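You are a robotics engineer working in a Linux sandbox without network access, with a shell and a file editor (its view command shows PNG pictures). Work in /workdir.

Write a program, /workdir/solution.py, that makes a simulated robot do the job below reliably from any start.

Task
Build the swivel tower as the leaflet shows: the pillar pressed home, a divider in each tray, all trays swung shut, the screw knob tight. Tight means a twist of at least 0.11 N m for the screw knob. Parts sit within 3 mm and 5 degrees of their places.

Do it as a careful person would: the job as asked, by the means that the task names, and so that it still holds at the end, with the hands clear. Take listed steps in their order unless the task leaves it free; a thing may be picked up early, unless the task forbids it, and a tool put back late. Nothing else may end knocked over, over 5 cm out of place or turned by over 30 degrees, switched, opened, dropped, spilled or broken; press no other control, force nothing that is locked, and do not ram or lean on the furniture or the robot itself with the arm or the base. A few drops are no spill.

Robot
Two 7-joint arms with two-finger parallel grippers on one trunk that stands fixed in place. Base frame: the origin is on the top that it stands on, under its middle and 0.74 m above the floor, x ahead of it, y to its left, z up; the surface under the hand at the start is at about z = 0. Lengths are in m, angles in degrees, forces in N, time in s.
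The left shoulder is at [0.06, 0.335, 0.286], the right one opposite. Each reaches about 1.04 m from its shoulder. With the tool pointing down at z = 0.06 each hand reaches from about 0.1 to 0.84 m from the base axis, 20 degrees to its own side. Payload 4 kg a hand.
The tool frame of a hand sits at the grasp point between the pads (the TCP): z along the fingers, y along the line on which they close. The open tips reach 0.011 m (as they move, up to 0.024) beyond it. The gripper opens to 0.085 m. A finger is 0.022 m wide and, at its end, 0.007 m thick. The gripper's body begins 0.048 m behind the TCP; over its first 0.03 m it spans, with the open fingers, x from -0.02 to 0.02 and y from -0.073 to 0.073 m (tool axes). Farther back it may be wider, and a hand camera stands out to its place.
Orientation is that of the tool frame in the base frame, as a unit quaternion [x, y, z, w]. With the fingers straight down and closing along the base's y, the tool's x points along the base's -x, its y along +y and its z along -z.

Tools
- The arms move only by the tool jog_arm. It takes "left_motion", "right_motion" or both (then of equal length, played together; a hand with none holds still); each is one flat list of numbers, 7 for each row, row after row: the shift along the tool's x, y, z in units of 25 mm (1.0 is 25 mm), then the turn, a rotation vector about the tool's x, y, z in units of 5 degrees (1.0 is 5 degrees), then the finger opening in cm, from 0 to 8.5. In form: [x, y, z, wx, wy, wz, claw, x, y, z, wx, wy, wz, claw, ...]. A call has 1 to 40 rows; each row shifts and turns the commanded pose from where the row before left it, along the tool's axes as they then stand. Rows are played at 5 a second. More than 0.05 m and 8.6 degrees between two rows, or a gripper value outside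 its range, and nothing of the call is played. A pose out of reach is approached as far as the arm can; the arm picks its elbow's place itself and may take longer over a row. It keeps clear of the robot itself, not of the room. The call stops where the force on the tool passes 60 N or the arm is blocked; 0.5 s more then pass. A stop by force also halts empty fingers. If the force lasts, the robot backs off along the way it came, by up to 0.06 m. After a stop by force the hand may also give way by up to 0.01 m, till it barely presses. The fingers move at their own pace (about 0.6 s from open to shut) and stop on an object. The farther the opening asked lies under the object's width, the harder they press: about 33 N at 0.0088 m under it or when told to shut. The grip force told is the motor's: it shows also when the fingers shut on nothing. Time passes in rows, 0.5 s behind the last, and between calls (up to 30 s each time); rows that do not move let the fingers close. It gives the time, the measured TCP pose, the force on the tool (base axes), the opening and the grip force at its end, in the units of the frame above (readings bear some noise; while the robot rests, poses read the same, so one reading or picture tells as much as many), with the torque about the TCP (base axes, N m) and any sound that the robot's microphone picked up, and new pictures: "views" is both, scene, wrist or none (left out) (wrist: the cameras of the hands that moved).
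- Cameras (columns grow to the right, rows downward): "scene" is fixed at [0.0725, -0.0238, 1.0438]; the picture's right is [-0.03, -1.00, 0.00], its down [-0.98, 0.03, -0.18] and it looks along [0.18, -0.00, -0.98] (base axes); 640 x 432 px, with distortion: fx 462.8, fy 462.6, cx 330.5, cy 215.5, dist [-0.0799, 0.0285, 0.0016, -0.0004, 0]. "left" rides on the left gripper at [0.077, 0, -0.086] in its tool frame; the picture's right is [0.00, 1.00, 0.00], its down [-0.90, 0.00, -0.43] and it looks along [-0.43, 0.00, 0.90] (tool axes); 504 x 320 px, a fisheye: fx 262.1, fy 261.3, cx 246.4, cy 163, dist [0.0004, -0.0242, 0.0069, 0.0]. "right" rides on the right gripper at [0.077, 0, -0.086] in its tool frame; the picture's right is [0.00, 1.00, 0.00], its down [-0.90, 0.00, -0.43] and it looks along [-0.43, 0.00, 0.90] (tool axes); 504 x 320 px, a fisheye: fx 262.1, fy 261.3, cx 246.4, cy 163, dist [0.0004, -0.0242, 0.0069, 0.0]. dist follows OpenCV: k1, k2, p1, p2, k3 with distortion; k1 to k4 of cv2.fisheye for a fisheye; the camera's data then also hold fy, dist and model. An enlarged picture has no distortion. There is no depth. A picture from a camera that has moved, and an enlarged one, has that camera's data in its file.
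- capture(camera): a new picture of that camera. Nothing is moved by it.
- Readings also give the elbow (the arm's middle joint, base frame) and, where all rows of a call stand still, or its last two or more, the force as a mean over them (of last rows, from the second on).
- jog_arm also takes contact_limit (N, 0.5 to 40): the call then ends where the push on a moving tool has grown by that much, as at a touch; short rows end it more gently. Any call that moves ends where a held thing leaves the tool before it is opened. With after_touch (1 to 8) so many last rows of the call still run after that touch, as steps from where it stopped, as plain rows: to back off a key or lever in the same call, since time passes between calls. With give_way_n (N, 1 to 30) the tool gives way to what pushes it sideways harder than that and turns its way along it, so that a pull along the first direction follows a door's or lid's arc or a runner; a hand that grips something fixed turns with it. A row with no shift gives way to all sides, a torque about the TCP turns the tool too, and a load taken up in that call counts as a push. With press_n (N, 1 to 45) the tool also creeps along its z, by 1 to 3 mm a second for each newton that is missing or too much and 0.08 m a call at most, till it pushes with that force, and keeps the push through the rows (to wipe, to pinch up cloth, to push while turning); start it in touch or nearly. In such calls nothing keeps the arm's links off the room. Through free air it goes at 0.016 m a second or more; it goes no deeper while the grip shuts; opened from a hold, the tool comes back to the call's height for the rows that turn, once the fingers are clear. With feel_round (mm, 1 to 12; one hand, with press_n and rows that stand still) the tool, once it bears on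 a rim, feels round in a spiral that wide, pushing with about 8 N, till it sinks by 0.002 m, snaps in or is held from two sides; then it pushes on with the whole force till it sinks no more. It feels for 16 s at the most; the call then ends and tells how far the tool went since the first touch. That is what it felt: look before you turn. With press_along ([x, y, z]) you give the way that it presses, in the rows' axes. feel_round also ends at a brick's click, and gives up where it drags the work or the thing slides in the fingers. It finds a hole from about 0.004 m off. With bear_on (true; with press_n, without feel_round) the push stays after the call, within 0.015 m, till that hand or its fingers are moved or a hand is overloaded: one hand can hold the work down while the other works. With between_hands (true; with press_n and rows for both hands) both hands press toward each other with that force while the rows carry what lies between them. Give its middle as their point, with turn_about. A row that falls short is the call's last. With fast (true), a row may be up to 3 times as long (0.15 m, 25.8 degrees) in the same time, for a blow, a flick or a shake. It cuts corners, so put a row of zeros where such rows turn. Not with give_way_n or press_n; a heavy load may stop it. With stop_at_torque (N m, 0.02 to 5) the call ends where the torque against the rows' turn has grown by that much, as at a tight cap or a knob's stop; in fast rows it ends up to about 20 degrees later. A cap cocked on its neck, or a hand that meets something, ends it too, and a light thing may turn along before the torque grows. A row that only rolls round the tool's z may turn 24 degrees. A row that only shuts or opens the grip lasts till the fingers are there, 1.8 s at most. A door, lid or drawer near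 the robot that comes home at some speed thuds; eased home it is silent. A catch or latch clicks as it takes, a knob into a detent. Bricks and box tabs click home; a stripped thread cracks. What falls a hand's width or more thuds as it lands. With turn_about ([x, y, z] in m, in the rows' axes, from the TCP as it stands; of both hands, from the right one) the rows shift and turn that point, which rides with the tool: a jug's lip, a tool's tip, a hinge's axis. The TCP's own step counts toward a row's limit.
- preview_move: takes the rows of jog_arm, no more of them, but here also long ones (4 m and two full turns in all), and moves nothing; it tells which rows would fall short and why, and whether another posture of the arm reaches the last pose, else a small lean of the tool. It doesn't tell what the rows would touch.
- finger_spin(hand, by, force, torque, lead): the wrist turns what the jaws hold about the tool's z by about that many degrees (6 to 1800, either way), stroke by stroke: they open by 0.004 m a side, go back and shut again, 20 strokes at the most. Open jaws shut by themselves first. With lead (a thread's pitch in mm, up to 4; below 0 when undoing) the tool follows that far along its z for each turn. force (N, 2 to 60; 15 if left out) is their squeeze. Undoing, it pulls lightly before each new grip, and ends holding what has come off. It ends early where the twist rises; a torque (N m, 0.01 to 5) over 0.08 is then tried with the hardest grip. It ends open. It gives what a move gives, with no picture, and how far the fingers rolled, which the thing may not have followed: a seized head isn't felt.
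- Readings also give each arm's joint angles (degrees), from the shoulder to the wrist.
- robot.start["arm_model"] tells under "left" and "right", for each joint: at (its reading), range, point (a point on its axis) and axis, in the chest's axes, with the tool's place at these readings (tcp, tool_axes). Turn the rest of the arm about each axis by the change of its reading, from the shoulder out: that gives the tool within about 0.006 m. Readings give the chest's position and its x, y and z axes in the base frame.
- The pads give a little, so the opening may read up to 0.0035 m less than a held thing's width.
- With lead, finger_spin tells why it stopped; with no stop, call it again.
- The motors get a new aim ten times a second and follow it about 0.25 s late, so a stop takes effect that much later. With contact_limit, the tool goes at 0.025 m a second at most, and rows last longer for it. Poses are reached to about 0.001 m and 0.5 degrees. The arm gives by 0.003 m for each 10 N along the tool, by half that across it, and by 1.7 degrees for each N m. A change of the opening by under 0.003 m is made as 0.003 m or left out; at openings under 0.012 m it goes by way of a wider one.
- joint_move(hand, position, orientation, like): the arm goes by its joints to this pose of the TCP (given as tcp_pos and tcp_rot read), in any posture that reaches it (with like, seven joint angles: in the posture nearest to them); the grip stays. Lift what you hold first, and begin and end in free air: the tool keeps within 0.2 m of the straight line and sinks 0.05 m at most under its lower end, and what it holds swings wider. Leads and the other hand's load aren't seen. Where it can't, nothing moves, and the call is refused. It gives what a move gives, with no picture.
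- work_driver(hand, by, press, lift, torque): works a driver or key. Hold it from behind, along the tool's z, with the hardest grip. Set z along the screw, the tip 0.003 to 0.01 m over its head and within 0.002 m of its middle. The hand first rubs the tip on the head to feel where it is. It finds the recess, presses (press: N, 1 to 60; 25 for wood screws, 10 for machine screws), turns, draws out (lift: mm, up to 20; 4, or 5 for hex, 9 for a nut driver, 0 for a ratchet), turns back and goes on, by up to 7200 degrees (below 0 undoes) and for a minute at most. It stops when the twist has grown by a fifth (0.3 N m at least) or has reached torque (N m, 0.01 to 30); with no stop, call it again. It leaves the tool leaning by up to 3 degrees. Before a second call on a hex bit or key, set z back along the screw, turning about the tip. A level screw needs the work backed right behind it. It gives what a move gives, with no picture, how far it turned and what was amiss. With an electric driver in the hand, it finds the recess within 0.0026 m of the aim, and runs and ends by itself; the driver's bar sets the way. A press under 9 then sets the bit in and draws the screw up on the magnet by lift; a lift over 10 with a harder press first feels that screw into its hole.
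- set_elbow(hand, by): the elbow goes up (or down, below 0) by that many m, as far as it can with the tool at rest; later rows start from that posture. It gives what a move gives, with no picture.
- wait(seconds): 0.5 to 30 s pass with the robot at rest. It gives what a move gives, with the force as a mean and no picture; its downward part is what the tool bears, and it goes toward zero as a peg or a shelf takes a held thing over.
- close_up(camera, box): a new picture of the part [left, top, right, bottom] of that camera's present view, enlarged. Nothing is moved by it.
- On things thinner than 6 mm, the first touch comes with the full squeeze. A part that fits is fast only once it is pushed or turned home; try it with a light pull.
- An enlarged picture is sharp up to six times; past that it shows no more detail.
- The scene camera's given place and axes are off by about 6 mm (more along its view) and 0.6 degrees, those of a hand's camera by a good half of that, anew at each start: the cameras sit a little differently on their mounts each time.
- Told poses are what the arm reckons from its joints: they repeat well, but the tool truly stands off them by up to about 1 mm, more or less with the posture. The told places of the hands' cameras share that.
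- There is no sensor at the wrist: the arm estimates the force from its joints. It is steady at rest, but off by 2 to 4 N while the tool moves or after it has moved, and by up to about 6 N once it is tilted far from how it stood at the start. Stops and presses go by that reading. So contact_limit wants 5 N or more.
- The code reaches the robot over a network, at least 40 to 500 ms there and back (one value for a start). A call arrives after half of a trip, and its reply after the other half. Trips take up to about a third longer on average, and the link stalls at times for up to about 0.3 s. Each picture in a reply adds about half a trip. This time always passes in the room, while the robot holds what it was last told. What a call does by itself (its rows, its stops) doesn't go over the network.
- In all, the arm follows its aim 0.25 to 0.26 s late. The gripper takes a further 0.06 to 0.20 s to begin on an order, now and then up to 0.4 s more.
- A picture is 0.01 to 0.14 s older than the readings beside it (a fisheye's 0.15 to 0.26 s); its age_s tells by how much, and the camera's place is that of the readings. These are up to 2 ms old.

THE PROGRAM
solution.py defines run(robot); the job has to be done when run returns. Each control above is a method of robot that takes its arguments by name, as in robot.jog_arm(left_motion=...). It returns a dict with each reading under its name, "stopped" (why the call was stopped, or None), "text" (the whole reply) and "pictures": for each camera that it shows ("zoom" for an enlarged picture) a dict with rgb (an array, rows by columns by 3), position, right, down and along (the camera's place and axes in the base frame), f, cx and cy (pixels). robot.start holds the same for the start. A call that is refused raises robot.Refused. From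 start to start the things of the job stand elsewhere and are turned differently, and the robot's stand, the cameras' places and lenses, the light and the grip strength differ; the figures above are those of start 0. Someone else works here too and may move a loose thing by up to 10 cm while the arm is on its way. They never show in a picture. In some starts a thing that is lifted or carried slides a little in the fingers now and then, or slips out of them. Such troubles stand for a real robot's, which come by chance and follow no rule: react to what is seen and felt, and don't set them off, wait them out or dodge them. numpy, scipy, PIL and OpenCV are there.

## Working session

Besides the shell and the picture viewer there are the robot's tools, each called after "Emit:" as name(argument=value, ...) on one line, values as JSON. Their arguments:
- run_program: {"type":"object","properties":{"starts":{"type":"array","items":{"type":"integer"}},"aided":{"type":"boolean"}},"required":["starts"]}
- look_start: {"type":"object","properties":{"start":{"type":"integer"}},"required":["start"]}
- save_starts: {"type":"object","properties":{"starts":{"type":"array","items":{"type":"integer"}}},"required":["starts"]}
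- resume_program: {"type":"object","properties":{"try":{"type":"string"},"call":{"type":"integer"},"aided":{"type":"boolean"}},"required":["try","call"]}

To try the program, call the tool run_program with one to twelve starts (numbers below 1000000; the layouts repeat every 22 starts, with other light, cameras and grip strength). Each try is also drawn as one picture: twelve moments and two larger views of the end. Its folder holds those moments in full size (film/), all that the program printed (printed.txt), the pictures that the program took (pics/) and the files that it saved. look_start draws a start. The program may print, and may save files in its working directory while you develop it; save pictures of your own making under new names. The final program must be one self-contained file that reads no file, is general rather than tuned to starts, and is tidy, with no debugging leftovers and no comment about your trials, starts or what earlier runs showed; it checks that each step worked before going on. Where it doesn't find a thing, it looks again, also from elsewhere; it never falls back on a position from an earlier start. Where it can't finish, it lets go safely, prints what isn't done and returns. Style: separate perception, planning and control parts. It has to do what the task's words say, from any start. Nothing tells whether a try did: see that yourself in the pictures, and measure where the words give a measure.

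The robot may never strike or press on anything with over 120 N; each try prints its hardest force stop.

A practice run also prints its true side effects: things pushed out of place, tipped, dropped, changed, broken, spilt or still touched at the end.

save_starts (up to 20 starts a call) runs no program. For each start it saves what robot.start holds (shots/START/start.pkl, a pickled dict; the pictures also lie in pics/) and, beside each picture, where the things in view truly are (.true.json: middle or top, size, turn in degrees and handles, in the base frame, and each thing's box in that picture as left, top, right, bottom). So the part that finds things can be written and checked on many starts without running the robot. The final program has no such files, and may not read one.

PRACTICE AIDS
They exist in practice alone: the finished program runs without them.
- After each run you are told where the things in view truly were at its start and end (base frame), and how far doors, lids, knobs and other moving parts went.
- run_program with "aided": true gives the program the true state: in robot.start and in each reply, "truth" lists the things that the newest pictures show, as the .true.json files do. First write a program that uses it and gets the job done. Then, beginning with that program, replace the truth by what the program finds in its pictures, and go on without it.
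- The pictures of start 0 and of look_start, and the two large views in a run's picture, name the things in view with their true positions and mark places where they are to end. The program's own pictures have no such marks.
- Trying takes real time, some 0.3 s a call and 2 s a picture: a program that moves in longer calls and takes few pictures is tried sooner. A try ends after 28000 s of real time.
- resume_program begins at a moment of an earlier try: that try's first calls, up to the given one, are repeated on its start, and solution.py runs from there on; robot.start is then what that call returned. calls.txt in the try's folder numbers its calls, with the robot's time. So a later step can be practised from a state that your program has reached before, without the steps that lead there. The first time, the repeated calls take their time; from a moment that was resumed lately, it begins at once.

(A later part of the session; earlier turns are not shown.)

```bash
cd /workdir; cat src/40_planning* src/50_control*
```

```text
# ======================================================================================
# Planning
# ======================================================================================

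@dataclass(eq=False)
class Kind:
    """A kind of part: its shape and the ways to hold it."""
    shape: Shape
    width: float             # the opening that holds it
    opening: float           # the opening that goes round it
    grips: list              # (tool pose in the part's frame, cost)
    turns: tuple = (0,)      # turns about its z that leave it the same
    stands: bool = True      # whether it can be set down on the table
    spins: bool = False      # whether the tool must lie along its axis to fit it
    leeway: float = 2.5 * MM  # how far from its seat it may be seen to sit


@dataclass
class Step:
    """A step of the leaflet: a part, its seat in the tower, and the height where it enters."""
    name: str
    kind: Kind
    seat: np.ndarray
    entry: float

    @property
    def lift(self):
        """How far above its seat the part is clear of the tower."""
        return self.entry - self.seat[2, 3] + 7 * MM


def grip(point, yaw, lean, depth, width):
    """A tool pose whose pads close on `point` (mm), the tips `depth` mm beyond it."""
    return (shift(*np.array(point) * MM) @ turn_z(yaw) @ turn_y(lean)
            @ shift(z=finger_reach(width) - depth * MM) @ DOWN)


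def round_grips(height, depth, width, leans):
    """Grips from all sides on something round that stands on the part's axis."""
    return [(grip((0, 0, height), yaw, lean, depth, width), abs(lean) / 25)
            for yaw in range(0, 360, 15) for lean in leans]


def wall_grips():
    """Grips on a tray's wall, between its sleeve, ribs and handle."""
    return [(turn_z(angle - 90) @ grip((0, 39.4, 17), yaw, lean, 7, 4.5 * MM), abs(lean) / 25)
            for angle in (-62, -45, -30, 32, 50, 130, 148, 210, 225, 242)
            for yaw in (0, 180) for lean in (0, 12, -12, 24, -24, 35, -35)]


def divider_grips():
    """Grips on a divider's top edge; those that lean keep the knuckles off the rod."""
    ways = ((0, 11.5, 0), (16, 11.5, 6), (13, 11.8, 12), (10, 12.7, 17), (6, 14, 24), (0, 15, 30))
    return [(grip((side * offset, 0, height), yaw, side * yaw_sign * lean, 0, 3 * MM),
             lean / 40 + offset / 40)
            for offset, height, lean in ways for side in (1, -1)
            for yaw, yaw_sign in ((0, 1), (180, -1))]


ANY_TURN = tuple(range(0, 360, 15))
PILLAR_KIND = Kind(PILLAR, 16 * MM, 40 * MM, round_grips(103, 12, 16 * MM, (0, 15, -15, 28, -28)),
                   ANY_TURN, stands=False, leeway=8 * MM)
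TRAY_KIND = Kind(TRAY, 4.5 * MM, 18 * MM, wall_grips(), leeway=5 * MM)
DIVIDER_KIND = Kind(DIVIDER, 3 * MM, 14 * MM, divider_grips(), (0, 180), stands=False,
                    leeway=4 * MM)
LID_KIND = Kind(LID, 17 * MM, 36 * MM, round_grips(18, 8, 17 * MM, (0,))
                + round_grips(19, 4, 17 * MM, (18, -18, 32, -32)))
KNOB_KIND = Kind(KNOB, 28 * MM, 44 * MM, round_grips(15, 7, 28 * MM, (0,))
                 + round_grips(15, 5, 28 * MM, (18, -18, 33, -33, 45, -45)), ANY_TURN, spins=True,
                 leeway=9 * MM)


def leaflet():
    """The steps of the leaflet, in their order."""
    steps = [Step("pillar", PILLAR_KIND, PEG @ shift(z=FOOT_TOP), PEG_TOP)]
    for level, tray in enumerate(TRAY_HUES):
        base = FOOT_TOP + level * TRAY_HEIGHT
        steps += [Step(tray, TRAY_KIND, shift(z=base), STUD_TOP),
                  Step(f"divider of the {tray}", DIVIDER_KIND, shift(z=base + TRAY_FLOOR),
                       base + TRAY_HEIGHT)]
    return steps + [Step("lid", LID_KIND, shift(z=LID_SEAT), STUD_TOP),
                    Step("knob", KNOB_KIND, ROD @ shift(z=THREAD_START), STUD_TOP)]


class Chain:
    """The kinematics of one arm."""
    WRIST = 0.3095
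    LEAST_ROOM = np.radians([5, 4, 5, 3, 5, 3, 6])    # what each joint keeps from its ends

    def __init__(self, model, chest):
        self.zero, self.limits = np.radians(model["at"]), np.radians(model["range"])
        self.points = place(chest, model["point"])
        self.axes = unit(np.array(model["axis"]) @ chest[:3, :3].T)
        tool = shift(*model["tcp"])
        tool[:3, :3] = Rotation.from_matrix(np.array(model["tool_axes"]).T).as_matrix()
        self.tool = chest @ tool
        self.base, self.shoulder = shift(*self.points[0, :2]), self.points[1]
        self.upper = norm(self.points[3] - self.points[1])
        self.fore = norm(self.points[5] - self.points[3])

    def forward(self, joints):
        """The tool's pose, the Jacobian and the elbow's place."""
        rotation, offset, points, axes = np.eye(3), np.zeros(3), [], []
        for point, axis, angle in zip(self.points, self.axes, joints - self.zero):
            points.append(rotation @ point + offset)
            axes.append(rotation @ axis)
            rotation = rotation @ cv2.Rodrigues(axis * angle)[0]
            offset = points[-1] - rotation @ point
        pose = shift(*offset)
        pose[:3, :3] = rotation
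        pose = pose @ self.tool
        return pose, np.c_[np.cross(axes, pose[:3, 3] - points), axes].T, points[3]

    def solve(self, joints, pose, free=1.0, rounds=6):
        """The nearest joints that reach a pose, moving only the free ones, and the elbow's place."""
        for _ in range(rounds):
            now, jacobian, elbow = self.forward(joints)
            jacobian = jacobian * free
            turned = cv2.Rodrigues(pose[:3, :3] @ now[:3, :3].T)[0].ravel()
            error = np.r_[pose[:3, 3] - now[:3, 3], turned]
            step = jacobian.T @ np.linalg.solve(jacobian @ jacobian.T + 1e-5 * np.eye(6), error)
            joints = joints + step / max(1, 2 * abs(step).max())
            if norm(error) < 0.01:
                return joints, elbow
        return None, None

    def follow(self, joints, poses):
        """The joints along a path, moved as little as can be, as the arm does it.

        Returns the last joints and the elbow's places, or None if a joint nears its end.
        """
        least, elbows = np.minimum(self.LEAST_ROOM, self.room(joints) - 0.01), []
        for pose in poses:
            joints, elbow = self.solve(joints, pose)
            if joints is None or (self.room(joints) < least).any():
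                return None
            elbows.append(elbow)
        return joints, np.array(elbows)

    def natural(self, pose, swivel):
        """The joints that reach a pose with the elbow up and the third at `swivel`, or None."""
        joints = np.radians([0, 15, swivel, 90, 0, 75, 0])
        have, want = (complex(*(self.wrist(tool) - self.shoulder)[:2])
                      for tool in (self.forward(joints)[0], pose))
        joints[0] = np.angle(want / have) * np.sign(self.axes[0, 2])
        tool, jacobian, _ = self.forward(joints)
        joints[6] = np.radians(yaw_of(inv(tool) @ pose)) * np.sign(jacobian[3:, 6] @ tool[:3, 2])
        joints = self.solve(joints, pose, np.arange(7) != 2, 20)[0]
        if joints is None:
            return None
        joints = np.radians(wrap(np.degrees(joints)))
        return joints if (self.room(joints) > self.LEAST_ROOM).all() else None

    def room(self, joints):
        return np.minimum(joints - self.limits[:, 0], self.limits[:, 1] - joints)

    def wrist(self, pose):
        return pose[:3, 3] - self.WRIST * pose[:3, 2]

    def roll(self, pose):
        """About the angle of the last joint for a pose: 180 with the camera toward the base."""
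        out = self.wrist(pose) - self.shoulder
        side = unit(np.cross([0, 0, 1], out))
        return np.degrees(np.arctan2(side @ -pose[:3, 0], -side @ pose[:3, 1]))

    def upright(self, point, roll):
        """The pose that points straight down at a point with the given roll."""
        pose = shift(*point) @ DOWN
        return pose @ turn_z(roll - self.roll(pose))

    def is_easy(self, joints):
        """Whether the elbow is still near its highest place and the shoulder is not wound up."""
        pose, _, elbow = self.forward(joints)
        out = unit(self.wrist(pose) - self.shoulder)
        aside = unit(np.cross([0, 0, 1], out)) @ (elbow - self.shoulder)
        return abs(aside) < 0.17 and abs(joints[2]) < np.radians(80)

    def strain(self, pose):
        """How awkward a pose is with the elbow up: 0 is easy, inf is out of reach."""
        out = self.wrist(pose) - self.shoulder
        length = norm(out)
        if not 0.252 < length < self.upper + self.fore - 0.018:
            return np.inf
        along = (length ** 2 + self.upper ** 2 - self.fore ** 2) / (2 * length)
        up = unit(np.cross(out, np.cross([0, 0, 1], out)))
        forearm = out * (1 - along / length) - up * np.sqrt(self.upper ** 2 - along ** 2)
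        bend = np.degrees(np.arccos(np.clip(unit(forearm) @ pose[:3, 2], -1, 1)))
        over = np.maximum([(0.29 - length) / 0.04, (length - 0.66) / 0.05, (bend - 98) / 12,
                           (32 - bend) / 14, (abs(self.roll(pose)) - 140) / 25], 0)
        return np.inf if bend > 113 else float((over ** 2).sum())

    def balls(self, poses, elbows):
        """Balls (x, y, z, radius) that hold the arm and its hand at each pose of a path."""
        poses, share = np.array(poses), np.linspace(0.2, 1, 5)[:, None, None]
        wrists = poses[:, :3, 3] - self.WRIST * poses[:, :3, 2]
        links = np.vstack([self.shoulder + share * (elbows - self.shoulder),
                           elbows + share * (wrists - elbows)]).reshape(-1, 3)
        hand = np.vstack([place(pose, HAND_BALLS[:, :3]) for pose in poses])
        return np.vstack([np.c_[links, np.full(len(links), 0.05)],
                          np.c_[hand, np.tile(HAND_BALLS[:, 3], len(poses))]])


HAND_BALLS = np.array([(0, 0, -250, 50), (0, 0, -195, 48), (0, 0, -135, 45), (55, 22, -158, 35),
                       (55, -22, -158, 35), (80, 0, -105, 27), (-38, 0, -105, 28), (0, 0, -80, 35),
                       (0, 48, -68, 28), (0, -48, -68, 28), (0, 0, -30, 32), (0, 0, 5, 22)]) * MM


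def ball_gap(first, second):
    return (cdist(first[:, :3], second[:, :3]) - first[:, 3:] - second[:, 3]).min()


def glide(start, end, step=0.048, angle=8.3, extra_roll=0, pivot=None):
    """Poses from one pose to another: in a straight line, or in an arc round `pivot`."""
    axis = np.cross(start[:3, 2], end[:3, 2])
    swing = unit(axis) * np.arctan2(norm(axis), start[:3, 2] @ end[:3, 2])
    roll = yaw_of(inv(turn(swing) @ start) @ end) + extra_roll
    a, b = start[:3, 3], end[:3, 3]
    length = norm(b - a)
    if pivot is not None:
        first, last = complex(*a[:2] - pivot), complex(*b[:2] - pivot)
        length = np.hypot(abs(np.log(last / first)) * max(abs(first), abs(last)), b[2] - a[2])
    count = int(np.ceil(max(1, length / step, np.hypot(roll, np.degrees(norm(swing))) / angle)))
    poses = []
    for t in np.arange(1, count + 1) / count:
        pose = turn(swing * t) @ start @ turn_z(roll * t)
        pose[:3, 3] = a + (b - a) * t
        if pivot is not None:
            spot = first * (last / first) ** t
            pose[:2, 3] = pivot + [spot.real, spot.imag]
        poses.append(pose)
    return poses


def raised(pose, height):
    """The pose, lifted to at least that height."""
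    return shift(z=max(height - pose[2, 3], 0)) @ pose


def climb(start, end):
    """The poses straight up or down from one pose to another; none if they are the same."""
    return glide(start, end) if abs(end[2, 3] - start[2, 3]) > 1e-6 else []


@dataclass
class Route:
    """A way for an arm, the joints at its end and the room that it sweeps.

    A leg is a list of poses for the tool, or one pose with the joints to swing to.
    """
    legs: list
    joints: np.ndarray
    balls: np.ndarray

    def __add__(self, later):
        return Route(self.legs + later.legs, later.joints, np.vstack([self.balls, later.balls]))


@dataclass
class Site:
    """Where a part is taken or put, what stands round it, and from how far above it is reached."""
    pose: np.ndarray
    things: list
    above: float
    crowding: dict = field(default_factory=dict)


@dataclass
class Transfer:
    """A way to carry a part: which arm holds it how, and the pose that it is put to."""
    side: str
    grip: np.ndarray
    target: np.ndarray
    cost: float
    balls: np.ndarray = None


def robot_solids(chains):
    """The fixed parts of the robot: the arms' bases and the camera pole."""
    solids = [cylinder(55, (0, 80)), box((-110, 75), (-30, 30), (0, 125)),
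              cylinder(20, (0, 1000)).moved(shift(0.02) @ turn_y(-13))]
    for chain in chains.values():
        solids += [cylinder(50, (0, 200)).moved(chain.base),
                   cylinder(72, (200, 350)).moved(chain.base)]
    return solids


def bench_solids(bench):
    """What surrounds the work place, in the frame of the pillar's stand with the rack at -y.

    The leaflets lean behind stand and rack, a neighbour's things lie beyond the rack, and
    walls close the bench at the back and at its other end.
    """
    slope = shift(0.058) @ turn_y(36)
    solids = [box((0, 150), span, (0, 335)).moved(slope) for span in ((-178, 258), (-790, -350))]
    solids += [box((-230, 60), (-700, -290), (0, 80)), cylinder(24, (0, 46), (-80, 345)),
               box((-250, 250), (430, 800), (0, 40)), box((290, 400), (-1500, 1500), (0, 2000)),
               box((-1000, 400), (800, 900), (0, 2000))]
    return [solid.moved(bench) for solid in solids]


class Planner:
    """Chooses arms, grips and routes that keep clear of everything known."""
    HOVER, HEADROOM = 0.06, 0.21

    def __init__(self, chains):
        self.chains, self.robot, self.bench = chains, robot_solids(chains), []
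        self.skins = {}
        self.neighbour = {side: cylinder(60, (200, 720)).moved(chains[other].base)
                          for side, other in itertools.permutations(chains)}

    def skin(self, gap):
        """Points on the fingers and on the rest of the hand."""
        if gap not in self.skins:
            self.skins[gap] = [np.vstack([solid.surface(spacing) for solid in solids(gap)])
                               for solids, spacing in ((finger_solids, 7 * MM),
                                                       (hand_solids, 12 * MM))]
        return self.skins[gap]

    def crowding(self, pose, gap, things):
        """How near the hand comes to things at a pose: 0 is free, inf is too near."""
        fingers, hand = (place(pose, points) for points in self.skin(gap))
        balls = place(pose, HAND_BALLS[:, :3])

        def near(solids):
            return [s for s in solids if (s.distance(balls) - HAND_BALLS[:, 3]).min() < 0.045]

        things, fixed = near(things), near(self.robot + self.bench)
        spare = min(clearance(fingers, things) * 4 - 6 * MM, clearance(hand, things) - 4 * MM,
                    clearance(np.vstack([fingers, hand]), fixed) - 8 * MM, hand[:, 2].min() - 0.015)
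        return np.inf if spare < 0 else 1.5 * max(1 - spare / 0.012, 0) ** 2
< truncated lines 333-384 >
...e(up, over, 0.02, 12, roll, pivot)], 0.015):
                    poses = (climb(start, up) + glide(up, over, extra_roll=roll, pivot=pivot)
                             + climb(over, end))
                    route = self.trace(side, joints, poses)
                    if route:
                        yield route
                    break

    def swings(self, side, joints, start, end, clear):
        """Clear routes that cross over by the joints, into the posture with the elbow up."""
        chain = self.chains[side]
        heights = np.arange(min(start[2, 3], end[2, 3]), 0.45, 0.03)
        for swivel in (0, 35, -35):
            for height in heights[heights > 0.11]:
                up, over = raised(start, height), raised(end, height)
                goal = chain.natural(over, swivel)
                first = goal is not None and self.trace(side, joints, climb(start, up))
                last = first and self.trace(side, goal, climb(over, end))
                if not last:
                    continue
                poses, _, elbows = zip(*map(chain.forward, np.linspace(first.joints, goal, 24)))
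                balls = self.sweep(side, poses, elbows)
                if balls is not None and balls[:, 2].min() > 0.08 and clear(poses, 0.035):
                    yield first + Route([(over, goal)], goal, balls) + last
                    break

    def parking(self, side, joints, start, things, wanted, taken):
        """A route that leaves the room that is `wanted` and keeps out of the room that is `taken`."""
        chain, outward = self.chains[side], 1 if side == "left" else -1
        roll = np.clip(chain.roll(start), -120, 120)
        for margin, out, angle in itertools.product((0.12, 0.06, 0.02, 0), (0.38, 0.5),
                                                    range(-20, 121, 20)):
            point = place(chain.base @ turn_z(outward * angle), (out, 0, 0.32))
            end = chain.upright(point, roll)
            if ball_gap(np.c_[place(end, HAND_BALLS[:, :3]), HAND_BALLS[:, 3]], wanted) < margin:
                continue
            route = self.route(side, joints, start, end, things)
            if (route and ball_gap(chain.balls([end], chain.forward(route.joints)[2][None]), wanted)
                    > margin and ball_gap(route.balls, taken) > -0.01):
                return route
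        return None

    def roll_range(self, side, joints, pose, gap, things):
        """The least and the greatest roll that the tool can take on the spot, and their room."""
        chain, ends, balls = self.chains[side], [], [np.empty((0, 4))]
        for way in (-1, 1):
            at, roll = joints, chain.roll(pose)
            while way * roll < 120:
                rolled = chain.upright(pose[:3, 3], roll + 8 * way)
                route = self.crowding(rolled, gap, things) < np.inf and self.trace(side, at, [rolled])
                if not route:
                    break
                at, roll = route.joints, roll + 8 * way
                balls.append(route.balls)
            ends.append(roll)
        return *ends, np.vstack(balls)

    def choices(self, kind, source, target, arms, grips):
        """All transfers whose two ends are in reach and clear, the cheapest first."""
        choices = []
        for (side, (_, now)), (held, cost) in itertools.product(arms.items(), grips):
            chain, pick = self.chains[side], source.pose @ held
            cost += self.effort(side, source, pick, kind.opening)
            cost += abs(chain.roll(pick) - chain.roll(now)) / 600
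            for angle in kind.turns if cost < np.inf else ():
                put = target.pose @ turn_z(angle) @ held
                total = cost + self.effort(side, target, put, kind.opening)
                if total < np.inf:
                    total += abs(chain.roll(put) - chain.roll(pick)) / 600
                    choices.append(Transfer(side, held, target.pose @ turn_z(angle), total))
        return sorted(choices, key=lambda choice: choice.cost)

    def effort(self, side, site, pose, opening):
        """How hard it is for an arm to work at a pose: 0 is easy, inf is impossible."""
        chain = self.chains[side]
        strain, room = chain.strain(pose), self.neighbour[side].distance(chain.wrist(pose))
        if strain == np.inf or room < 0.06:
            return np.inf
        strain += max((0.16 - room) / 0.05, 0) ** 2
        key = tuple(np.rint(pose[:3].ravel() * 1000).astype(int))
        if key not in site.crowding:
            site.crowding[key] = self.crowding(pose, opening, site.things)
        return strain + site.crowding[key]

    def rehearse(self, kind, source, target, choice, arms):
        """Whether the arm can make a transfer from where it is; notes the room that it needs."""
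        side, (joints, pose), balls = choice.side, arms[choice.side], []
        load = place(inv(choice.grip), kind.shape.skin())
        for site, part, carried in ((source, source.pose, ()), (target, choice.target, load)):
            low = part @ choice.grip
            high = shift(z=site.above) @ low
            over = self.route(side, joints, pose, high, source.things, carried, site.above, True)
            dip = over and self.trace(side, over.joints, climb(high, low) + climb(low, high))
            if not dip:
                return False
            joints, pose = dip.joints, high
            balls += [over.balls, dip.balls]
        choice.balls = np.vstack(balls)
        return True

    def transfer(self, kind, source, target, arms, grips):
        """The cheapest transfer that an arm can follow, or None."""
        choices, tried = self.choices(kind, source, target, arms, grips), []
        for choice in choices:
            pick = source.pose @ choice.grip
            alike = sum(side == choice.side and norm(pose - pick) < 0.3 for side, pose in tried)
            if alike < 2 and len(tried) < 16:
                if self.rehearse(kind, source, target, choice, arms):
                    return choice
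                tried.append((choice.side, pick))
        return None

    def relay(self, kind, source, target, arms, grips, bench):
        """A transfer to a free spot on the table from which another leads to the target."""
        spots = [bench @ shift(x, y) for x in np.arange(-0.36, -0.02, 0.03)
                 for y in np.arange(-0.2, 0.36, 0.03)]
        ring = arc(np.ptp(kind.shape.skin()[:, :2], axis=0).max() / 2 / MM + 10, 10, spacing=10)
        spots = [spot for spot in spots if clearance(place(spot, np.vstack([ring, ring / 2])[:, :3]),
                                                     source.things + self.robot + self.bench) > 0.005]

        def ease(spot):
            return sum(min(chain.strain(chain.upright(place(spot, (0, 0, 0.03)), 0)), 3)
                       for chain in self.chains.values())

        ways, chosen = [], []
        for spot in sorted(spots, key=ease):
            if len(chosen) < 5 and all(apart(spot, other) > 0.07 for other in chosen):
                chosen.append(spot)
        for spot in chosen:
            for angle in (0, 90, 180, 270) if kind.turns == (0,) else (0,):
                stop = Site(spot @ turn_z(angle), source.things, self.HOVER)
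                first = self.choices(kind, source, stop, arms, kind.grips)
                second = first and self.choices(kind, stop, target, arms, grips)
                if second:
                    ways.append((first[0].cost + second[0].cost, stop))
        for cost, stop in sorted(ways, key=lambda way: way[0]):
            choice = self.transfer(kind, source, stop, arms, kind.grips)
            if choice:
                return cost, choice
        return np.inf, None


# ======================================================================================
# Control
# ======================================================================================

class Arm:
    """One arm with its gripper and its camera."""
    WIDE, TOUCH, HARDEST_TWIST = 85 * MM, 7, 0.4

    def __init__(self, robot, side):
        self.robot, self.side = robot, side
        start = robot.start
        chest = shift(*start["chest position"])
        chest[:3, :3] = np.array(start["chest axes"]).T
        self.chain, self.heard = Chain(start["arm_model"][side], chest), ""
        self.read(start)
        self.aim, self.claw = self.pose, self.WIDE
        self.lens, self.mount = start["pictures"][side], Mount(3.5 * MM, 0.35)
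        self.eye = inv(self.pose) @ told_pose(self.lens)

    def read(self, reply):
        side = self.side
        self.pose = shift(*reply[f"{side}_tcp_pos"])
        self.pose[:3, :3] = Rotation.from_quat(reply[f"{side}_tcp_rot"]).as_matrix()
        self.joints, self.gap = np.radians(reply[f"{side}_joint angles"]), reply[f"{side}_finger_gap"]
        self.elbow = np.array(reply[f"{side}_elbow"])
        self.heard += str(reply.get("heard", ""))
        return reply

    def balls(self):
        return self.chain.balls([self.pose], self.elbow[None])

    def rows(self, poses):
        """The flat list of rows that leads from the present aim through some poses."""
        steps = np.array([step_between(a, b) for a, b in zip([self.aim, *poses], poses)])
        return np.c_[steps[:, :3] / 0.025, np.degrees(steps[:, 3:]) / 5,
                     np.full(len(poses), self.claw * 100)].ravel().tolist()

    def note(self, reply, aim):
        """Takes in the reply to rows that led to `aim`; tells why they fell short, if they did."""
        self.read(reply)
        short = reply["stopped"] or ("out of reach" if "out of reach" in reply["text"] else None)
        self.aim = self.pose if short else aim
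        return short

    def play(self, poses, **options):
        """Plays rows through some poses; gives the last reply and why they fell short, if so."""
        for first in range(0, len(poses), 40):
            part = poses[first:first + 40]
            reply = self.robot.jog_arm(**{f"{self.side}_motion": self.rows(part)}, **options)
            short = self.note(reply, part[-1])
            if short:
                break
        return reply, short

    def trim(self):
        """In free air the tool rests within a step of its aim, which keeps the aim known."""
        off = np.clip(self.aim[:3, 3] - self.pose[:3, 3], -0.65 * MM, 0.65 * MM)
        twist = np.clip(rotation_vector(self.aim @ inv(self.pose)), -0.005, 0.005)
        self.aim = turn(twist) @ self.pose
        self.aim[:3, 3] = self.pose[:3, 3] + off

    def follow(self, poses):
        """Goes through free air and comes to rest."""
        short = self.play([*poses, poses[-1]])[1]
        if short:
            raise Trouble(f"the {self.side} arm fell short: {short}")
        self.trim()

    def take(self, route):
        for way, joints in route.legs:
            if joints is None:
                self.follow(way)
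                continue
            reply = self.robot.joint_move(
                hand=self.side, position=way[:3, 3].tolist(), like=np.degrees(joints).tolist(),
                orientation=Rotation.from_matrix(way[:3, :3]).as_quat().tolist())
            short = self.note(reply, way)
            if short:
                raise Trouble(f"the {self.side} arm fell short: {short}")
            self.trim()
            self.move(way)

    def move(self, pose, step=0.048):
        self.follow(glide(self.aim, pose, step))

    def rise(self, height, step=0.02):
        self.move(shift(z=height) @ self.aim, step)

    def feel(self, poses):
        """Goes through poses as far as the way is free; tells whether it touched something."""
        short = self.play(poses, contact_limit=self.TOUCH)[1]
        if short and "force" not in short:
            raise Trouble(f"the {self.side} arm fell short: {short}")
        return bool(short)

    def reach(self, pose, step=5 * MM):
        return self.feel(glide(self.aim, pose, step, 2))

    def press(self, force, seconds, **options):
        """Pushes straight down with a force."""
        along = (-self.pose[2, :3]).tolist()
        self.play([self.aim] * round(5 * seconds), press_n=force, press_along=along, **options)
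        self.aim = self.pose

    def set_jaws(self, opening):
        self.claw = opening
        self.play([self.aim])

    def holds(self, kind):
        return self.claw == 0 and abs(self.gap - kind.width) < max(0.15 * kind.width, 2.2 * MM)

    def twist(self, axis, angle, force):
        """Presses down and turns clockwise round an upright axis; tells if the torque stopped it."""
        angles = np.linspace(0, angle, int(np.ceil(angle / 8)) + 1)
        poses = [axis @ turn_z(-angle) @ inv(axis) @ self.aim for angle in (0, *angles)]
        short = self.play(poses, press_n=force, stop_at_torque=self.HARDEST_TWIST)[1]
        self.aim = self.pose
        if short and "torque" not in short:
            raise Trouble(f"the {self.side} arm fell short: {short}")
        return bool(short)

    def roll_to(self, roll):
        """Rolls the tool on the spot, the way that the last joint allows."""
        angle = roll - self.chain.roll(self.aim)
        shares = np.linspace(0, 1, int(abs(angle) / 20) + 2)[1:]
        self.follow([self.aim @ turn_z(share * angle) for share in shares])

    def cover(self, pose):
        return [solid.moved(pose) for solid in hand_solids(self.gap) + finger_solids(self.gap)]

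    def camera(self, pose):
        """The hand's camera as it would stand with the tool at a pose."""
        return Camera(self.lens, pose @ self.eye, self.mount, self.cover(pose))

    def view(self, picture):
        return View(picture, self.mount, self.cover(self.pose))

    def glance(self):
        return self.view(self.robot.capture(camera=self.side)["pictures"][self.side])

    def close_up(self, points, margin=12):
        """An enlarged view of some points."""
        camera = self.camera(self.pose)
        pixels = np.clip(camera.project(points)[0], 0, camera.size)
        middle = (pixels.min(0) + pixels.max(0)) / 2
        half = np.maximum(np.ptp(pixels, axis=0) / 2 + margin, 42)
        corners = np.clip([middle - half, middle + half], 0, camera.size).astype(int)
        reply = self.robot.close_up(camera=self.side, box=corners.ravel().tolist())
        return self.view(reply["pictures"]["zoom"])


def follow_together(robot, paths):
    """Plays a path for each of both arms at the same time and brings them to rest."""
    count = max(len(poses) for poses in paths.values()) + 1
    paths = {arm: poses + poses[-1:] * (count - len(poses)) for arm, poses in paths.items()}
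    for first in range(0, count, 40):
        parts = {arm: poses[first:first + 40] for arm, poses in paths.items()}
        reply = robot.jog_arm(**{f"{arm.side}_motion": arm.rows(part) for arm, part in parts.items()})
        if any([arm.note(reply, part[-1]) for arm, part in parts.items()]):
            return
    for arm in paths:
        arm.trim()
```

```bash
cd /workdir; head -c 29000 src/60_job*
```

```text
# ======================================================================================
# The job
# ======================================================================================

@dataclass
class Hold:
    """A part in a hand: the tool's pose in the part's frame, and where the part came from."""
    arm: Arm
    grip: np.ndarray
    origin: np.ndarray
    shape: Shape


class Job:
    """Works through the leaflet, looking before and checking after each step."""
    ATTEMPTS = 6
    CARRY = STUD_TOP + 25 * MM    # above this height a part is clear of the tower
    THREAD_ANGLE = 360 * (THREAD_START - THREAD_END) / THREAD_PITCH
    DITHER = ((0, 0), (0, 0), (1, 0), (-1, 0), (0, 1), (0, -1))    # mm, for renewed attempts

    def __init__(self, robot):
        self.robot, self.steps = robot, leaflet()
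        self.arms = {side: Arm(robot, side) for side in ("left", "right")}
        self.planner = Planner({side: arm.chain for side, arm in self.arms.items()})
        self.scene, self.hold, self.working = Scene(), None, None
        self.step, self.attempt, self.troubles = self.steps[0], 0, (Trouble, robot.Refused)
        self.last_seen, self.mistaken, self.screwed = {}, [], 0.0

    def run(self):
        try:
            self.survey()
            for step in self.steps:
                self.persist(step, self.add)
            self.persist(self.steps[-1], self.tighten)
            print("The tower is built.")
        except self.troubles as trouble:
            missing = [step.name for step in self.steps if step.name not in self.scene.built]
            print(f"Stopped, as {trouble}. Not done: {', '.join([*missing, 'tightening'])}.")
        self.withdraw()

    def persist(self, step, action):
        """Tries an action until it works, backing off after each failure."""
        self.step = step
        for self.attempt in range(self.ATTEMPTS):
            try:
                return action(step)
            except self.troubles as trouble:
                print(f"{step.name}: {trouble}")
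                self.back_off(step)
        raise Trouble(f"the {step.name} would not go into its place")

    def add(self, step):
        """Adds a part to the tower."""
        if self.hold is None:
            self.fetch(step)
        self.fit(step, self.align(step) @ shift(*np.array(self.DITHER[self.attempt]) * MM))
        self.inspect(step)

    # Finding things -------------------------------------------------------------------

    def survey(self):
        """Looks over the bench with both hands, and learns how their cameras sit."""
        arms = list(self.arms.values())
        views = [arm.view(arm.lens) for arm in arms]
        paths, way = {}, {arm: np.copysign(1, arm.chain.roll(arm.pose)) for arm in arms}
        for arm in arms:
            out = np.array([0.31, arm.pose[1, 3]]) - arm.chain.shoulder[:2]
            out[0] = max(out[0], np.sqrt(max(0.3 ** 2 - out[1] ** 2, 0)))
            spot = arm.chain.upright([*arm.chain.shoulder[:2] + out, 0.37], 120 * way[arm])
            paths[arm] = glide(arm.aim, spot)
        for _ in range(3):
            follow_together(self.robot, paths)
            views += [arm.glance() for arm in arms]
            paths = {arm: [arm.aim @ turn_z(-way[arm] * angle) for angle in range(20, 121, 20)]
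                     for arm in arms}
        for arm in arms:
            pictures = [view.picture for view in views if view.mount is arm.mount]
            calibrate_on_pads(pictures, arm.eye, arm.mount, arm.gap)
        sides = [view.pose[1, 3] for view in views]
        region, mounts = [(-0.06, min(sides) - 0.25), (0.72, max(sides) + 0.35)], [a.mount for a in arms]
        refine(Finder(views, region).rims(), views, (6, 6, 0, 0, 0, 0), mounts=mounts,
               doubts=(3, 2, 1.2, 0.7, 0.4))
        finder, scene = Finder(views, region), self.scene
        middle = shift(0.35, np.mean(sides))
        found = {name: finder.find(name) or self.look_for(name, middle)
                 for name in ("foot", "pillar", "rack")}
        scene.foot, stand = found["foot"].pose, found["pillar"].pose
        scene.fixed["stand"] = Body(STAND, stand)
        scene.loose["pillar"] = Body(PILLAR, stand @ shift(z=STAND_TOP))
        scene.set_rack(found["rack"], [s.name for s in self.steps if s.kind is DIVIDER_KIND])
        self.planner.bench = bench_solids(scene.bench())
        for step in self.steps:
            self.last_seen[step.name] = middle
            body = step.kind.stands and finder.find(step.name)
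            if body:
                scene.loose[step.name] = body

    def recognise(self, name, views, near, reach):
        """A thing that some views show within `reach` of a place, or None."""
        solids = self.scene.solids(name) if name != "foot" else self.scene.on_table()
        region = [near[:2, 3] - reach - 0.07, near[:2, 3] + reach + 0.07]
        finder = Finder(views, region, solids + self.load() + self.mistaken)
        if name == "foot" and self.scene.foot is not None:
            return finder.foot(self.scene.tower().shape)
        return finder.find(name)

    def look_for(self, name, near):
        """Looks for a thing from one place after another, starting where it was last seen."""
        spots = [shift(x, y, 0.34) for x in (0.22, 0.33, 0.44) for y in np.arange(-0.7, 0.8, 0.1)]
        visited = []
        for spot in sorted(spots, key=lambda spot: apart(spot, near)):
            if len(visited) < 6 and all(apart(spot, other) > 0.17 for other in visited):
                views = self.look_round(spot[:3, 3])
                visited += [spot] * bool(views)
                body = views and self.recognise(name, views, spot, 0.22)
                if body:
                    return body
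        raise Trouble(f"the {name} is nowhere to be seen")

    def look_round(self, point):
        """Pictures from a point with the hand rolled three ways, if an arm gets there."""
        arms = [self.hold.arm] if self.hold else self.arms.values()
        arm = min(arms, key=lambda arm: arm.chain.strain(arm.chain.upright(point, 0)))
        way, views = np.copysign(1, arm.chain.roll(arm.pose)), []
        for roll in (110, 0, -110):
            route = self.route(arm, arm.chain.upright(point, way * roll))
            if route:
                self.take(arm, route)
                views.append(arm.glance())
        return views

    def look_again(self, arm, step):
        """Finds a part anew from just above it; tells whether it is about where it was."""
        name, before = step.name, self.scene.loose.pop(step.name)
        self.last_seen[name] = before.pose
        body, solids = Body(before.shape, before.pose), self.surroundings(step)
        view = arm.close_up(before.skin(), 25)
        if step.kind is DIVIDER_KIND:
            there = fit_divider(body, view, solids, (4, 9, 0, 0, 0, 1.6)) > 0.25
        elif step.kind.turns == ANY_TURN:
            there = fit_on_table(body, [view], solids, 7, 0) > 0.5
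        else:
            there = fit_turnable(body, [view], solids) > 0.6
        if not there:
            body = step.kind.stands and self.recognise(name, [arm.glance()], before.pose, 0.11)
            if not body:
                self.mistaken.append(cylinder(25, (0, 30)).moved(before.pose))
                return False
        self.scene.loose[name] = body
        return there and abs(yaw_of(inv(before.pose) @ body.pose)) < 8

    # Getting about --------------------------------------------------------------------

    def load(self):
        """The solids of the part that is held."""
        if self.hold is None:
            return []
        pose = self.hold.arm.pose @ inv(self.hold.grip)
        return Body(self.hold.shape, pose).solids()

    def route(self, arm, pose, dip=0.0):
        load = place(inv(self.hold.grip), self.hold.shape.skin()) if self.hold else ()
        return self.planner.route(arm.side, arm.joints, arm.aim, pose, self.scene.solids(), load, dip)

    def take(self, arm, route):
        self.make_room(arm, route.balls, 0.02)
        self.working = arm
        arm.take(route)

    def travel(self, arm, *poses, dip=0.0):
        """Goes to the first of some poses to which there is a free way."""
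        route = next(filter(None, (self.route(arm, pose, dip) for pose in poses)), None)
        if route is None:
            raise Trouble(f"the {arm.side} arm has no free way")
        self.take(arm, route)

    def make_room(self, arm, balls, margin):
        """Moves the other arm away if it is near the room that this one needs."""
        other = next(other for other in self.arms.values() if other is not arm)
        if ball_gap(balls, other.balls()) < margin:
            route = self.planner.parking(other.side, other.joints, other.aim, self.scene.solids(),
                                         balls, arm.balls())
            if route:
                other.take(route)
            elif ball_gap(balls, other.balls()) < 0:
                raise Trouble(f"the {other.side} arm cannot get out of the way")

    def watch(self, arm, pose, body):
        """Goes to the pose near a given one from which the camera sees the most of a body."""
        load = [solid.moved(inv(arm.pose)) for solid in self.load()]
        site = Site(pose, self.scene.solids(), 0)

        def loss(spot):
            camera = arm.camera(spot)
            eye = place(inv(body.pose), camera.pose[:3, 3])
            points = place(body.pose, body.shape.samples(eye)[:, :3])
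            seen = camera.visible(points, body.solids() + [solid.moved(spot) for solid in load])
            return (apart(spot, pose) - seen.mean()
                    + 0.05 * min(self.planner.effort(arm.side, site, spot, arm.gap), 20))

        back, aside = (unit(pose[:3, k] * [-1, -1, 0]) for k in (0, 1))
        spots = sorted((shift(*x * back + y * aside) @ pose
                        for x in (0, 0.035, 0.07) for y in (0, 0.04, -0.04)), key=loss)
        self.travel(arm, *spots[:3], pose)

    # Fetching a part ------------------------------------------------------------------

    def surroundings(self, step):
        """The solids round a part, less the tray that a divider is to go into."""
        tray = self.scene.open_tray() if step.kind is DIVIDER_KIND else None
        return self.scene.solids(step.name, tray)

    def seat_site(self, step):
        return Site(self.scene.seat(step), self.surroundings(step), step.lift)

    def plan(self, step):
        """The next transfer for a part, and whether that takes it to its seat."""
        kind, scene, planner = step.kind, self.scene, self.planner
        arms = {side: (arm.joints, arm.aim) for side, arm in self.arms.items()}
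        pose = scene.loose[step.name].pose
        source = Site(pose, self.surroundings(step), planner.HOVER)
        grips = [way for way in kind.grips if not kind.spins or tilt_of(way[0]) > 179]
        direct = planner.transfer(kind, source, self.seat_site(step), arms, grips)
        if kind.stands and (direct is None or direct.cost > 4):
            cost, first = planner.relay(kind, source, self.seat_site(step), arms, grips, scene.bench())
            if first and (direct is None or cost + 1 < direct.cost):
                return first, False
        if direct is None:
            raise Trouble("no arm can bring it to its place")
        return direct, True

    def fetch(self, step):
        """Takes a part in a grip that suits its seat, if need be by way of a spot on the table."""
        for _ in range(5):
            if step.name not in self.scene.loose:
                self.scene.loose[step.name] = self.look_for(step.name, self.last_seen[step.name])
            transfer, direct = self.plan(step)
            arm = self.arms[transfer.side]
            self.make_room(arm, transfer.balls, 0.09)
            arm.claw = step.kind.opening
            low = self.scene.loose[step.name].pose @ transfer.grip
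            self.travel(arm, shift(z=self.planner.HOVER) @ low, dip=self.planner.HOVER)
            if self.look_again(arm, step):
                self.grasp(arm, step, transfer.grip)
                if direct:
                    return
                self.set_down(step, transfer.target)
        raise Trouble("it keeps getting away")

    def grasp(self, arm, step, grip):
        pose = self.scene.loose[step.name].pose
        arm.move(shift(z=0.022) @ pose @ grip)
        if arm.reach(pose @ grip):
            raise Trouble("the fingers met something on the way down")
        arm.set_jaws(0)
        if not arm.holds(step.kind):
            raise Trouble(f"the fingers closed to {arm.gap / MM:.1f} mm")
        del self.scene.loose[step.name]
        self.hold = Hold(arm, grip, pose, step.kind.shape)
        on_tower = apart(pose, self.scene.foot) < 0.06
        arm.reach(shift(z=max(0.016, on_tower * (step.entry - pose[2, 3]))) @ arm.aim)
        arm.rise(0.03)
        self.check_hold(step)

    def check_hold(self, step):
        if not self.hold.arm.holds(step.kind):
            raise Trouble("it is not held as it should be")

    def set_down(self, step, pose):
        """Puts the held part down at a pose outside the tower."""
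        arm, low = self.hold.arm, pose @ self.hold.grip
        self.travel(arm, shift(z=0.03) @ low, dip=0.03)
        self.check_hold(step)
        arm.reach(shift(z=0.5 * MM) @ low, 4 * MM)
        self.release(step)
        self.scene.loose[step.name] = Body(step.kind.shape, pose)

    def release(self, step):
        arm = self.hold.arm
        self.last_seen[step.name], self.hold = arm.pose @ inv(self.hold.grip), None
        arm.set_jaws(step.kind.width + 9 * MM)
        arm.rise(0.03, 0.01)

    # Fitting a part -------------------------------------------------------------------

    def over_seat(self, step):
        """The tool's pose with the held part on its seat, turned as is easiest."""
        arm, site = self.hold.arm, self.seat_site(step)
        poses = [site.pose @ turn_z(angle) @ self.hold.grip for angle in step.kind.turns]
        roll, weight = (-75, 1 / 60) if step.kind.spins else (arm.chain.roll(arm.aim), 1 / 600)
        efforts = [self.planner.effort(arm.side, site, pose, step.kind.opening)
                   + weight * abs(arm.chain.roll(pose) - roll) for pose in poses]
        if min(efforts) == np.inf:
            self.put_away(step)
            raise Trouble("its place is out of reach with this grip")
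        return poses[int(np.argmin(efforts))]

    def sight_tower(self, step):
        """Brings the held part above the tower and finds the tower there; gives the view."""
        arm, scene = self.hold.arm, self.scene
        for _ in range(3):
            high = shift(z=self.CARRY - step.seat[2, 3]) @ self.over_seat(step)
            self.watch(arm, high, scene.tower())
            self.check_hold(step)
            view, noted = arm.glance(), scene.foot
            view.cover += self.load()
            scene.track(view)
            if scene.refit([view], [], (0, 0, 0.05)) > 0.42:
                return view
            scene.foot = noted
            moved = self.recognise("foot", [view], noted, 0.11) or self.look_for("foot", noted)
            scene.foot = levelled(moved.pose)
        raise Trouble("the tower is not plainly seen")

    def measure_hold(self, step, *points):
        """Looks closely at the held part; gives its pose, or None, and the view."""
        hold = self.hold
        pivot = hold.grip @ shift(z=finger_reach(step.kind.width) - 5 * MM)
        body = Body(hold.shape, hold.arm.pose @ inv(hold.grip), pivot)
        view = hold.arm.close_up(np.vstack([body.skin(), *points]))
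        return body.pose if fit_in_hand(body, view) else None, view

    def has_tipped(self, step):
        """Whether the held part has been tipped in the fingers by what it met."""
        pose = self.measure_hold(step)[0]
        return pose is None or tilt_of(self.hold.grip @ inv(self.hold.arm.pose) @ pose) > 3

    def align(self, step):
        """Measures the held part against the tower; gives the tool's pose that seats it."""
        hold, arm, scene = self.hold, self.hold.arm, self.scene
        overview = self.sight_tower(step)
        seat = self.over_seat(step)
        spin = inv(scene.seat(step)) @ seat @ inv(hold.grip)
        self.travel(arm, shift(z=step.lift + 3 * MM) @ seat, dip=step.lift + 3 * MM)
        pose, view = self.measure_hold(step, place(scene.seat(step), (0, 0, step.lift - 0.015)))
        if pose is None:
            raise Trouble("it is not plainly seen in the hand")
        hold.grip = inv(pose) @ arm.pose
        view.cover += self.load()
        scene.refit([overview, view], [], (*step.seat[:2, 3], step.entry))
        return scene.seat(step) @ spin @ hold.grip

    def fit(self, step, seat):
        """Brings the held part to its seat; `seat` is the tool's pose there."""
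        {PILLAR_KIND: self.press_pillar, TRAY_KIND: self.thread_tray, LID_KIND: self.lower_lid,
         DIVIDER_KIND: self.slot_divider, KNOB_KIND: self.start_knob}[step.kind](step, seat)

    @staticmethod
    def poise(arm, pose):
        """Holds the tool as exactly as can be at a pose in free air."""
        arm.move(pose)
        if norm(arm.aim[:3, 3] - pose[:3, 3]) > 0.3 * MM:
            arm.move(pose)

    def short_of(self, seat):
        """How far the tool stands above a pose."""
        return self.hold.arm.pose[2, 3] - seat[2, 3]

    def press_pillar(self, step, seat):
        arm = self.hold.arm
        self.poise(arm, shift(z=step.lift - 3 * MM) @ seat)
        arm.heard = ""
        arm.reach(shift(z=-MM) @ seat, 3 * MM)
        if self.short_of(seat) > 6 * MM:
            arm.press(20, 1, feel_round=4)
        for force in (26, 36):
            if "snap" not in arm.heard and self.short_of(seat) < 6 * MM:
                arm.press(force, 2.4)
        if "snap" not in arm.heard and self.short_of(seat) > 0:
            raise Trouble("it did not snap home")
        self.release(step)

    def thread_tray(self, step, seat):
        """Lowers a tray down the rod, a little open, and swings it shut."""
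        arm, frame = self.hold.arm, seat @ inv(self.hold.grip)

        def at(angle, height):
            return frame @ swung(angle, height) @ self.hold.grip

        self.poise(arm, at(5, step.lift - 3 * MM))
        caught = arm.reach(at(5, ROD_SHOULDER - 13 * MM - step.seat[2, 3]), 3 * MM)
        if caught or self.has_tipped(step):
            raise Trouble("its sleeve caught on the rod")
        if arm.reach(at(5, MM)) and self.short_of(seat) > 3 * MM:
            raise Trouble("it stuck on the rod")
        arm.feel([at(angle, MM) for angle in (4, 3, 2, 1, 0)])
        self.release(step)

    def slot_divider(self, step, seat):
        """Puts a divider in with one end first, and swings its tray shut by it."""
        arm, site = self.hold.arm, self.seat_site(step)
        held = inv(site.pose) @ seat

        def at(x, z, tilt=0):
            return site.pose @ shift(x * MM, 0, z * MM) @ turn_y(tilt) @ held

        end = min((-1, 1), key=lambda end: 0.4 * end
                  + self.planner.crowding(at(0, 21, 4 * end), arm.gap, site.things))
        self.poise(arm, at(-1.8 * end, 27, 4 * end))
        way = [(-1.8, 24, 4), (-1.8, 21, 4), (-1.8, 21, 4), (0.9, 21, 4), (0.9, 21, 4),
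               (0.9, 19.5, 2), (0.6, 17, 0), *((0, z, 0) for z in (14, 11, 8, 5, 2.5, 0.5))]
        touched = arm.feel([at(x * end, z, tilt * end) for x, z, tilt in way])
        if (touched and self.short_of(seat) > 3 * MM) or self.has_tipped(step):
            raise Trouble("it met something above its place")
        shut = self.scene.foot @ swung(-0.4) @ step.seat @ shift(-0.7 * MM, 0, 0.5 * MM) @ held
        arm.reach(shut, MM)
        self.release(step)

    def lower_lid(self, step, seat):
        arm = self.hold.arm
        self.poise(arm, shift(z=step.lift - 3 * MM) @ seat)
        touched = arm.reach(shift(z=-0.5 * MM) @ seat, 2.5 * MM)
        if (touched and self.short_of(seat) > 3 * MM) or self.has_tipped(step):
            raise Trouble("it met something above its place")
        self.release(step)

    def start_knob(self, step, seat):
        """Sets the knob on its thread and gives it a first turn."""
        arm = self.hold.arm
        self.poise(arm, shift(z=step.lift - 3 * MM) @ seat)
        arm.reach(shift(z=-2 * MM) @ seat, 2 * MM)
        if self.short_of(seat) > 1.6 * MM:
            arm.press(8, 1, feel_round=3)
        if self.short_of(seat) > 1.6 * MM:
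            raise Trouble("it did not go onto its thread")
        angle = self.roll_range(arm)[1] - arm.chain.roll(arm.pose)
        self.screwed += angle
        try:
            arm.twist(levelled(arm.pose @ inv(self.hold.grip)), angle, 6)
        finally:
            self.release(step)

    def inspect(self, step):
        """Checks by pictures that a part sits in its place, and notes it as built."""
        arm, scene = self.working, self.scene
        left = yaw_of(inv(scene.seat(step)) @ self.last_seen[step.name])
        spin = turn_z(min(step.kind.turns, key=lambda angle: abs(wrap(angle - left))))
        high = raised(shift(z=0.02) @ arm.aim, self.CARRY + 0.02)
        for roll in (0, 60, -60):
            body = Body(step.kind.shape, scene.seat(step) @ spin)
            if roll and not self.route(arm, high @ turn_z(roll)):
                continue
            self.watch(arm, high @ turn_z(roll), body)
            view = arm.close_up(np.vstack([body.skin(), scene.tower().skin()]))
            scene.track(view, body.solids(), (0, -8) if step.kind.spins else (0,))
            scene.refit([view], body.solids(), step.seat[:3, 3])
            body.pose = scene.seat(step) @ spin
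            if step.kind is DIVIDER_KIND:
                there = fit_divider(body, view, self.surroundings(step), (2, 3, 4, 0, 0, 4.8)) > 0.25
            else:
                there = fit_in_tower(body, [view], scene.tower().solids()) > 0.45
            off = inv(scene.foot @ step.seat @ spin) @ body.pose
            if (there and norm(off[:3, 3]) < step.kind.leeway and tilt_of(off) < 3.5
                    and abs(yaw_of(off)) < 8):
                angle = yaw_of(off) if step.kind is TRAY_KIND else 0
                scene.built[step.name] = Body(body.shape, swung(angle) @ step.seat)
                scene.loose.pop(step.name, None)
                return
            if there:
                scene.loose[step.name] = body
        raise Trouble("it does not sit right" if there else "it is not seen in its place")

    # Tightening the knob --------------------------------------------------------------

    def roll_range(self, arm):
        """How far the tool can roll each way over the knob; makes room for that."""
        *ends, balls = self.planner.roll_range(arm.side, arm.joints, arm.aim, KNOB_KIND.opening,
                                               self.scene.solids("knob", "knob"))
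        self.make_room(arm, balls, 0.02)
        return ends

    def over_knob(self, arm, roll, height=0.0):
        """The tool's pose round the knob, as far as that has been screwed down."""
        level = max(THREAD_START - THREAD_PITCH * self.screwed / 360, THREAD_END)
        grip = KNOB_KIND.grips[0][0]
        return arm.chain.upright(place(self.scene.foot @ ROD @ grip, (0, 0, -level - height)), roll)

    def tighten(self, step):
        """Screws the knob down until it has stood firm in two grips running."""
        arm, firm = self.working, 0
        arm.claw = KNOB_KIND.opening
        self.travel(arm, *(self.over_knob(arm, roll, 0.03) for roll in (0, -60, 60)), dip=0.03)
        arm.move(self.over_knob(arm, arm.chain.roll(arm.aim), 6 * MM))
        first, last = self.roll_range(arm)
        while firm < 2:
            if self.screwed > 1.6 * self.THREAD_ANGLE or last - first < 40:
                raise Trouble("it does not get tight")
            arm.roll_to(first)
            self.poise(arm, self.over_knob(arm, first))
            arm.set_jaws(0)
            if not arm.holds(KNOB_KIND):
                raise Trouble(f"the fingers closed to {arm.gap / MM:.1f} mm")
            firm = firm + 1 if self.stroke(arm, last) else 0
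            arm.set_jaws(KNOB_KIND.width + 12 * MM)
            arm.rise(9 * MM)

    def stroke(self, arm, last):
        """Turns the knob up to a roll, by small steps near the thread's end; tells if it is firm.

        The hand presses down, which keeps the tower still against twice the twist that is asked
        for.  At a firm knob the fingers slip and sink, or else the tower gives way and turns.
        """
        scene = self.scene
        arm.press(12, 1.2)
        while (room := last - arm.chain.roll(arm.pose)) > 15:
            angle = min(room, max(self.THREAD_ANGLE - 60 - self.screwed, 24))
            start, noted = arm.pose, scene.foot
            stopped = arm.twist(levelled(start), angle, 12)
            self.screwed += arm.chain.roll(arm.pose) - arm.chain.roll(start)
            scene.track(arm.glance(), turns=range(0, -33, -8))
            sunk = start[2, 3] - arm.pose[2, 3]
            print(f"stroke {angle:.0f} {self.screwed:.0f} sunk {sunk/MM:.1f} tower {yaw_of(inv(noted) @ scene.foot):.1f} {stopped}")
            if stopped or sunk > (1.5 + angle / 120) * MM or yaw_of(inv(noted) @ scene.foot) < -5:
                return True
        return False

    # When something goes wrong --------------------------------------------------------

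    def back_off(self, step):
        """Lifts the working hand clear, with the part if it still has it."""
        arm = self.working
        if arm is None:
            return
        arm.play([arm.aim] * 2)
        if self.hold and arm.gap > 0.4 * step.kind.width:
            height = self.CARRY - (arm.pose @ inv(self.hold.grip))[2, 3]
        else:
            if self.hold:
                self.last_seen[step.name], self.hold = arm.pose, None
            arm.set_jaws(max(arm.gap, step.kind.opening))
            height = min(0.05, self.CARRY + 0.05 - arm.pose[2, 3])
        if height > 0:
            arm.reach(shift(z=min(height, 0.03)) @ arm.aim)
            arm.rise(max(height - 0.03, 0))

    def put_away(self, step):
        """Puts the held part back where it came from."""
        self.set_down(step, self.hold.origin)

    def withdraw(self):
        """Lets go of what is held and takes the hands clear."""
        try:
            if self.hold:
                self.put_away(self.step)
            for arm in self.arms.values():
                if arm.aim[2, 3] < 0.26:
                    arm.move(raised(arm.aim, 0.26))
        except self.troubles as trouble:
            print(f"While withdrawing: {trouble}")


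def run(robot):
    Job(robot).run()
```

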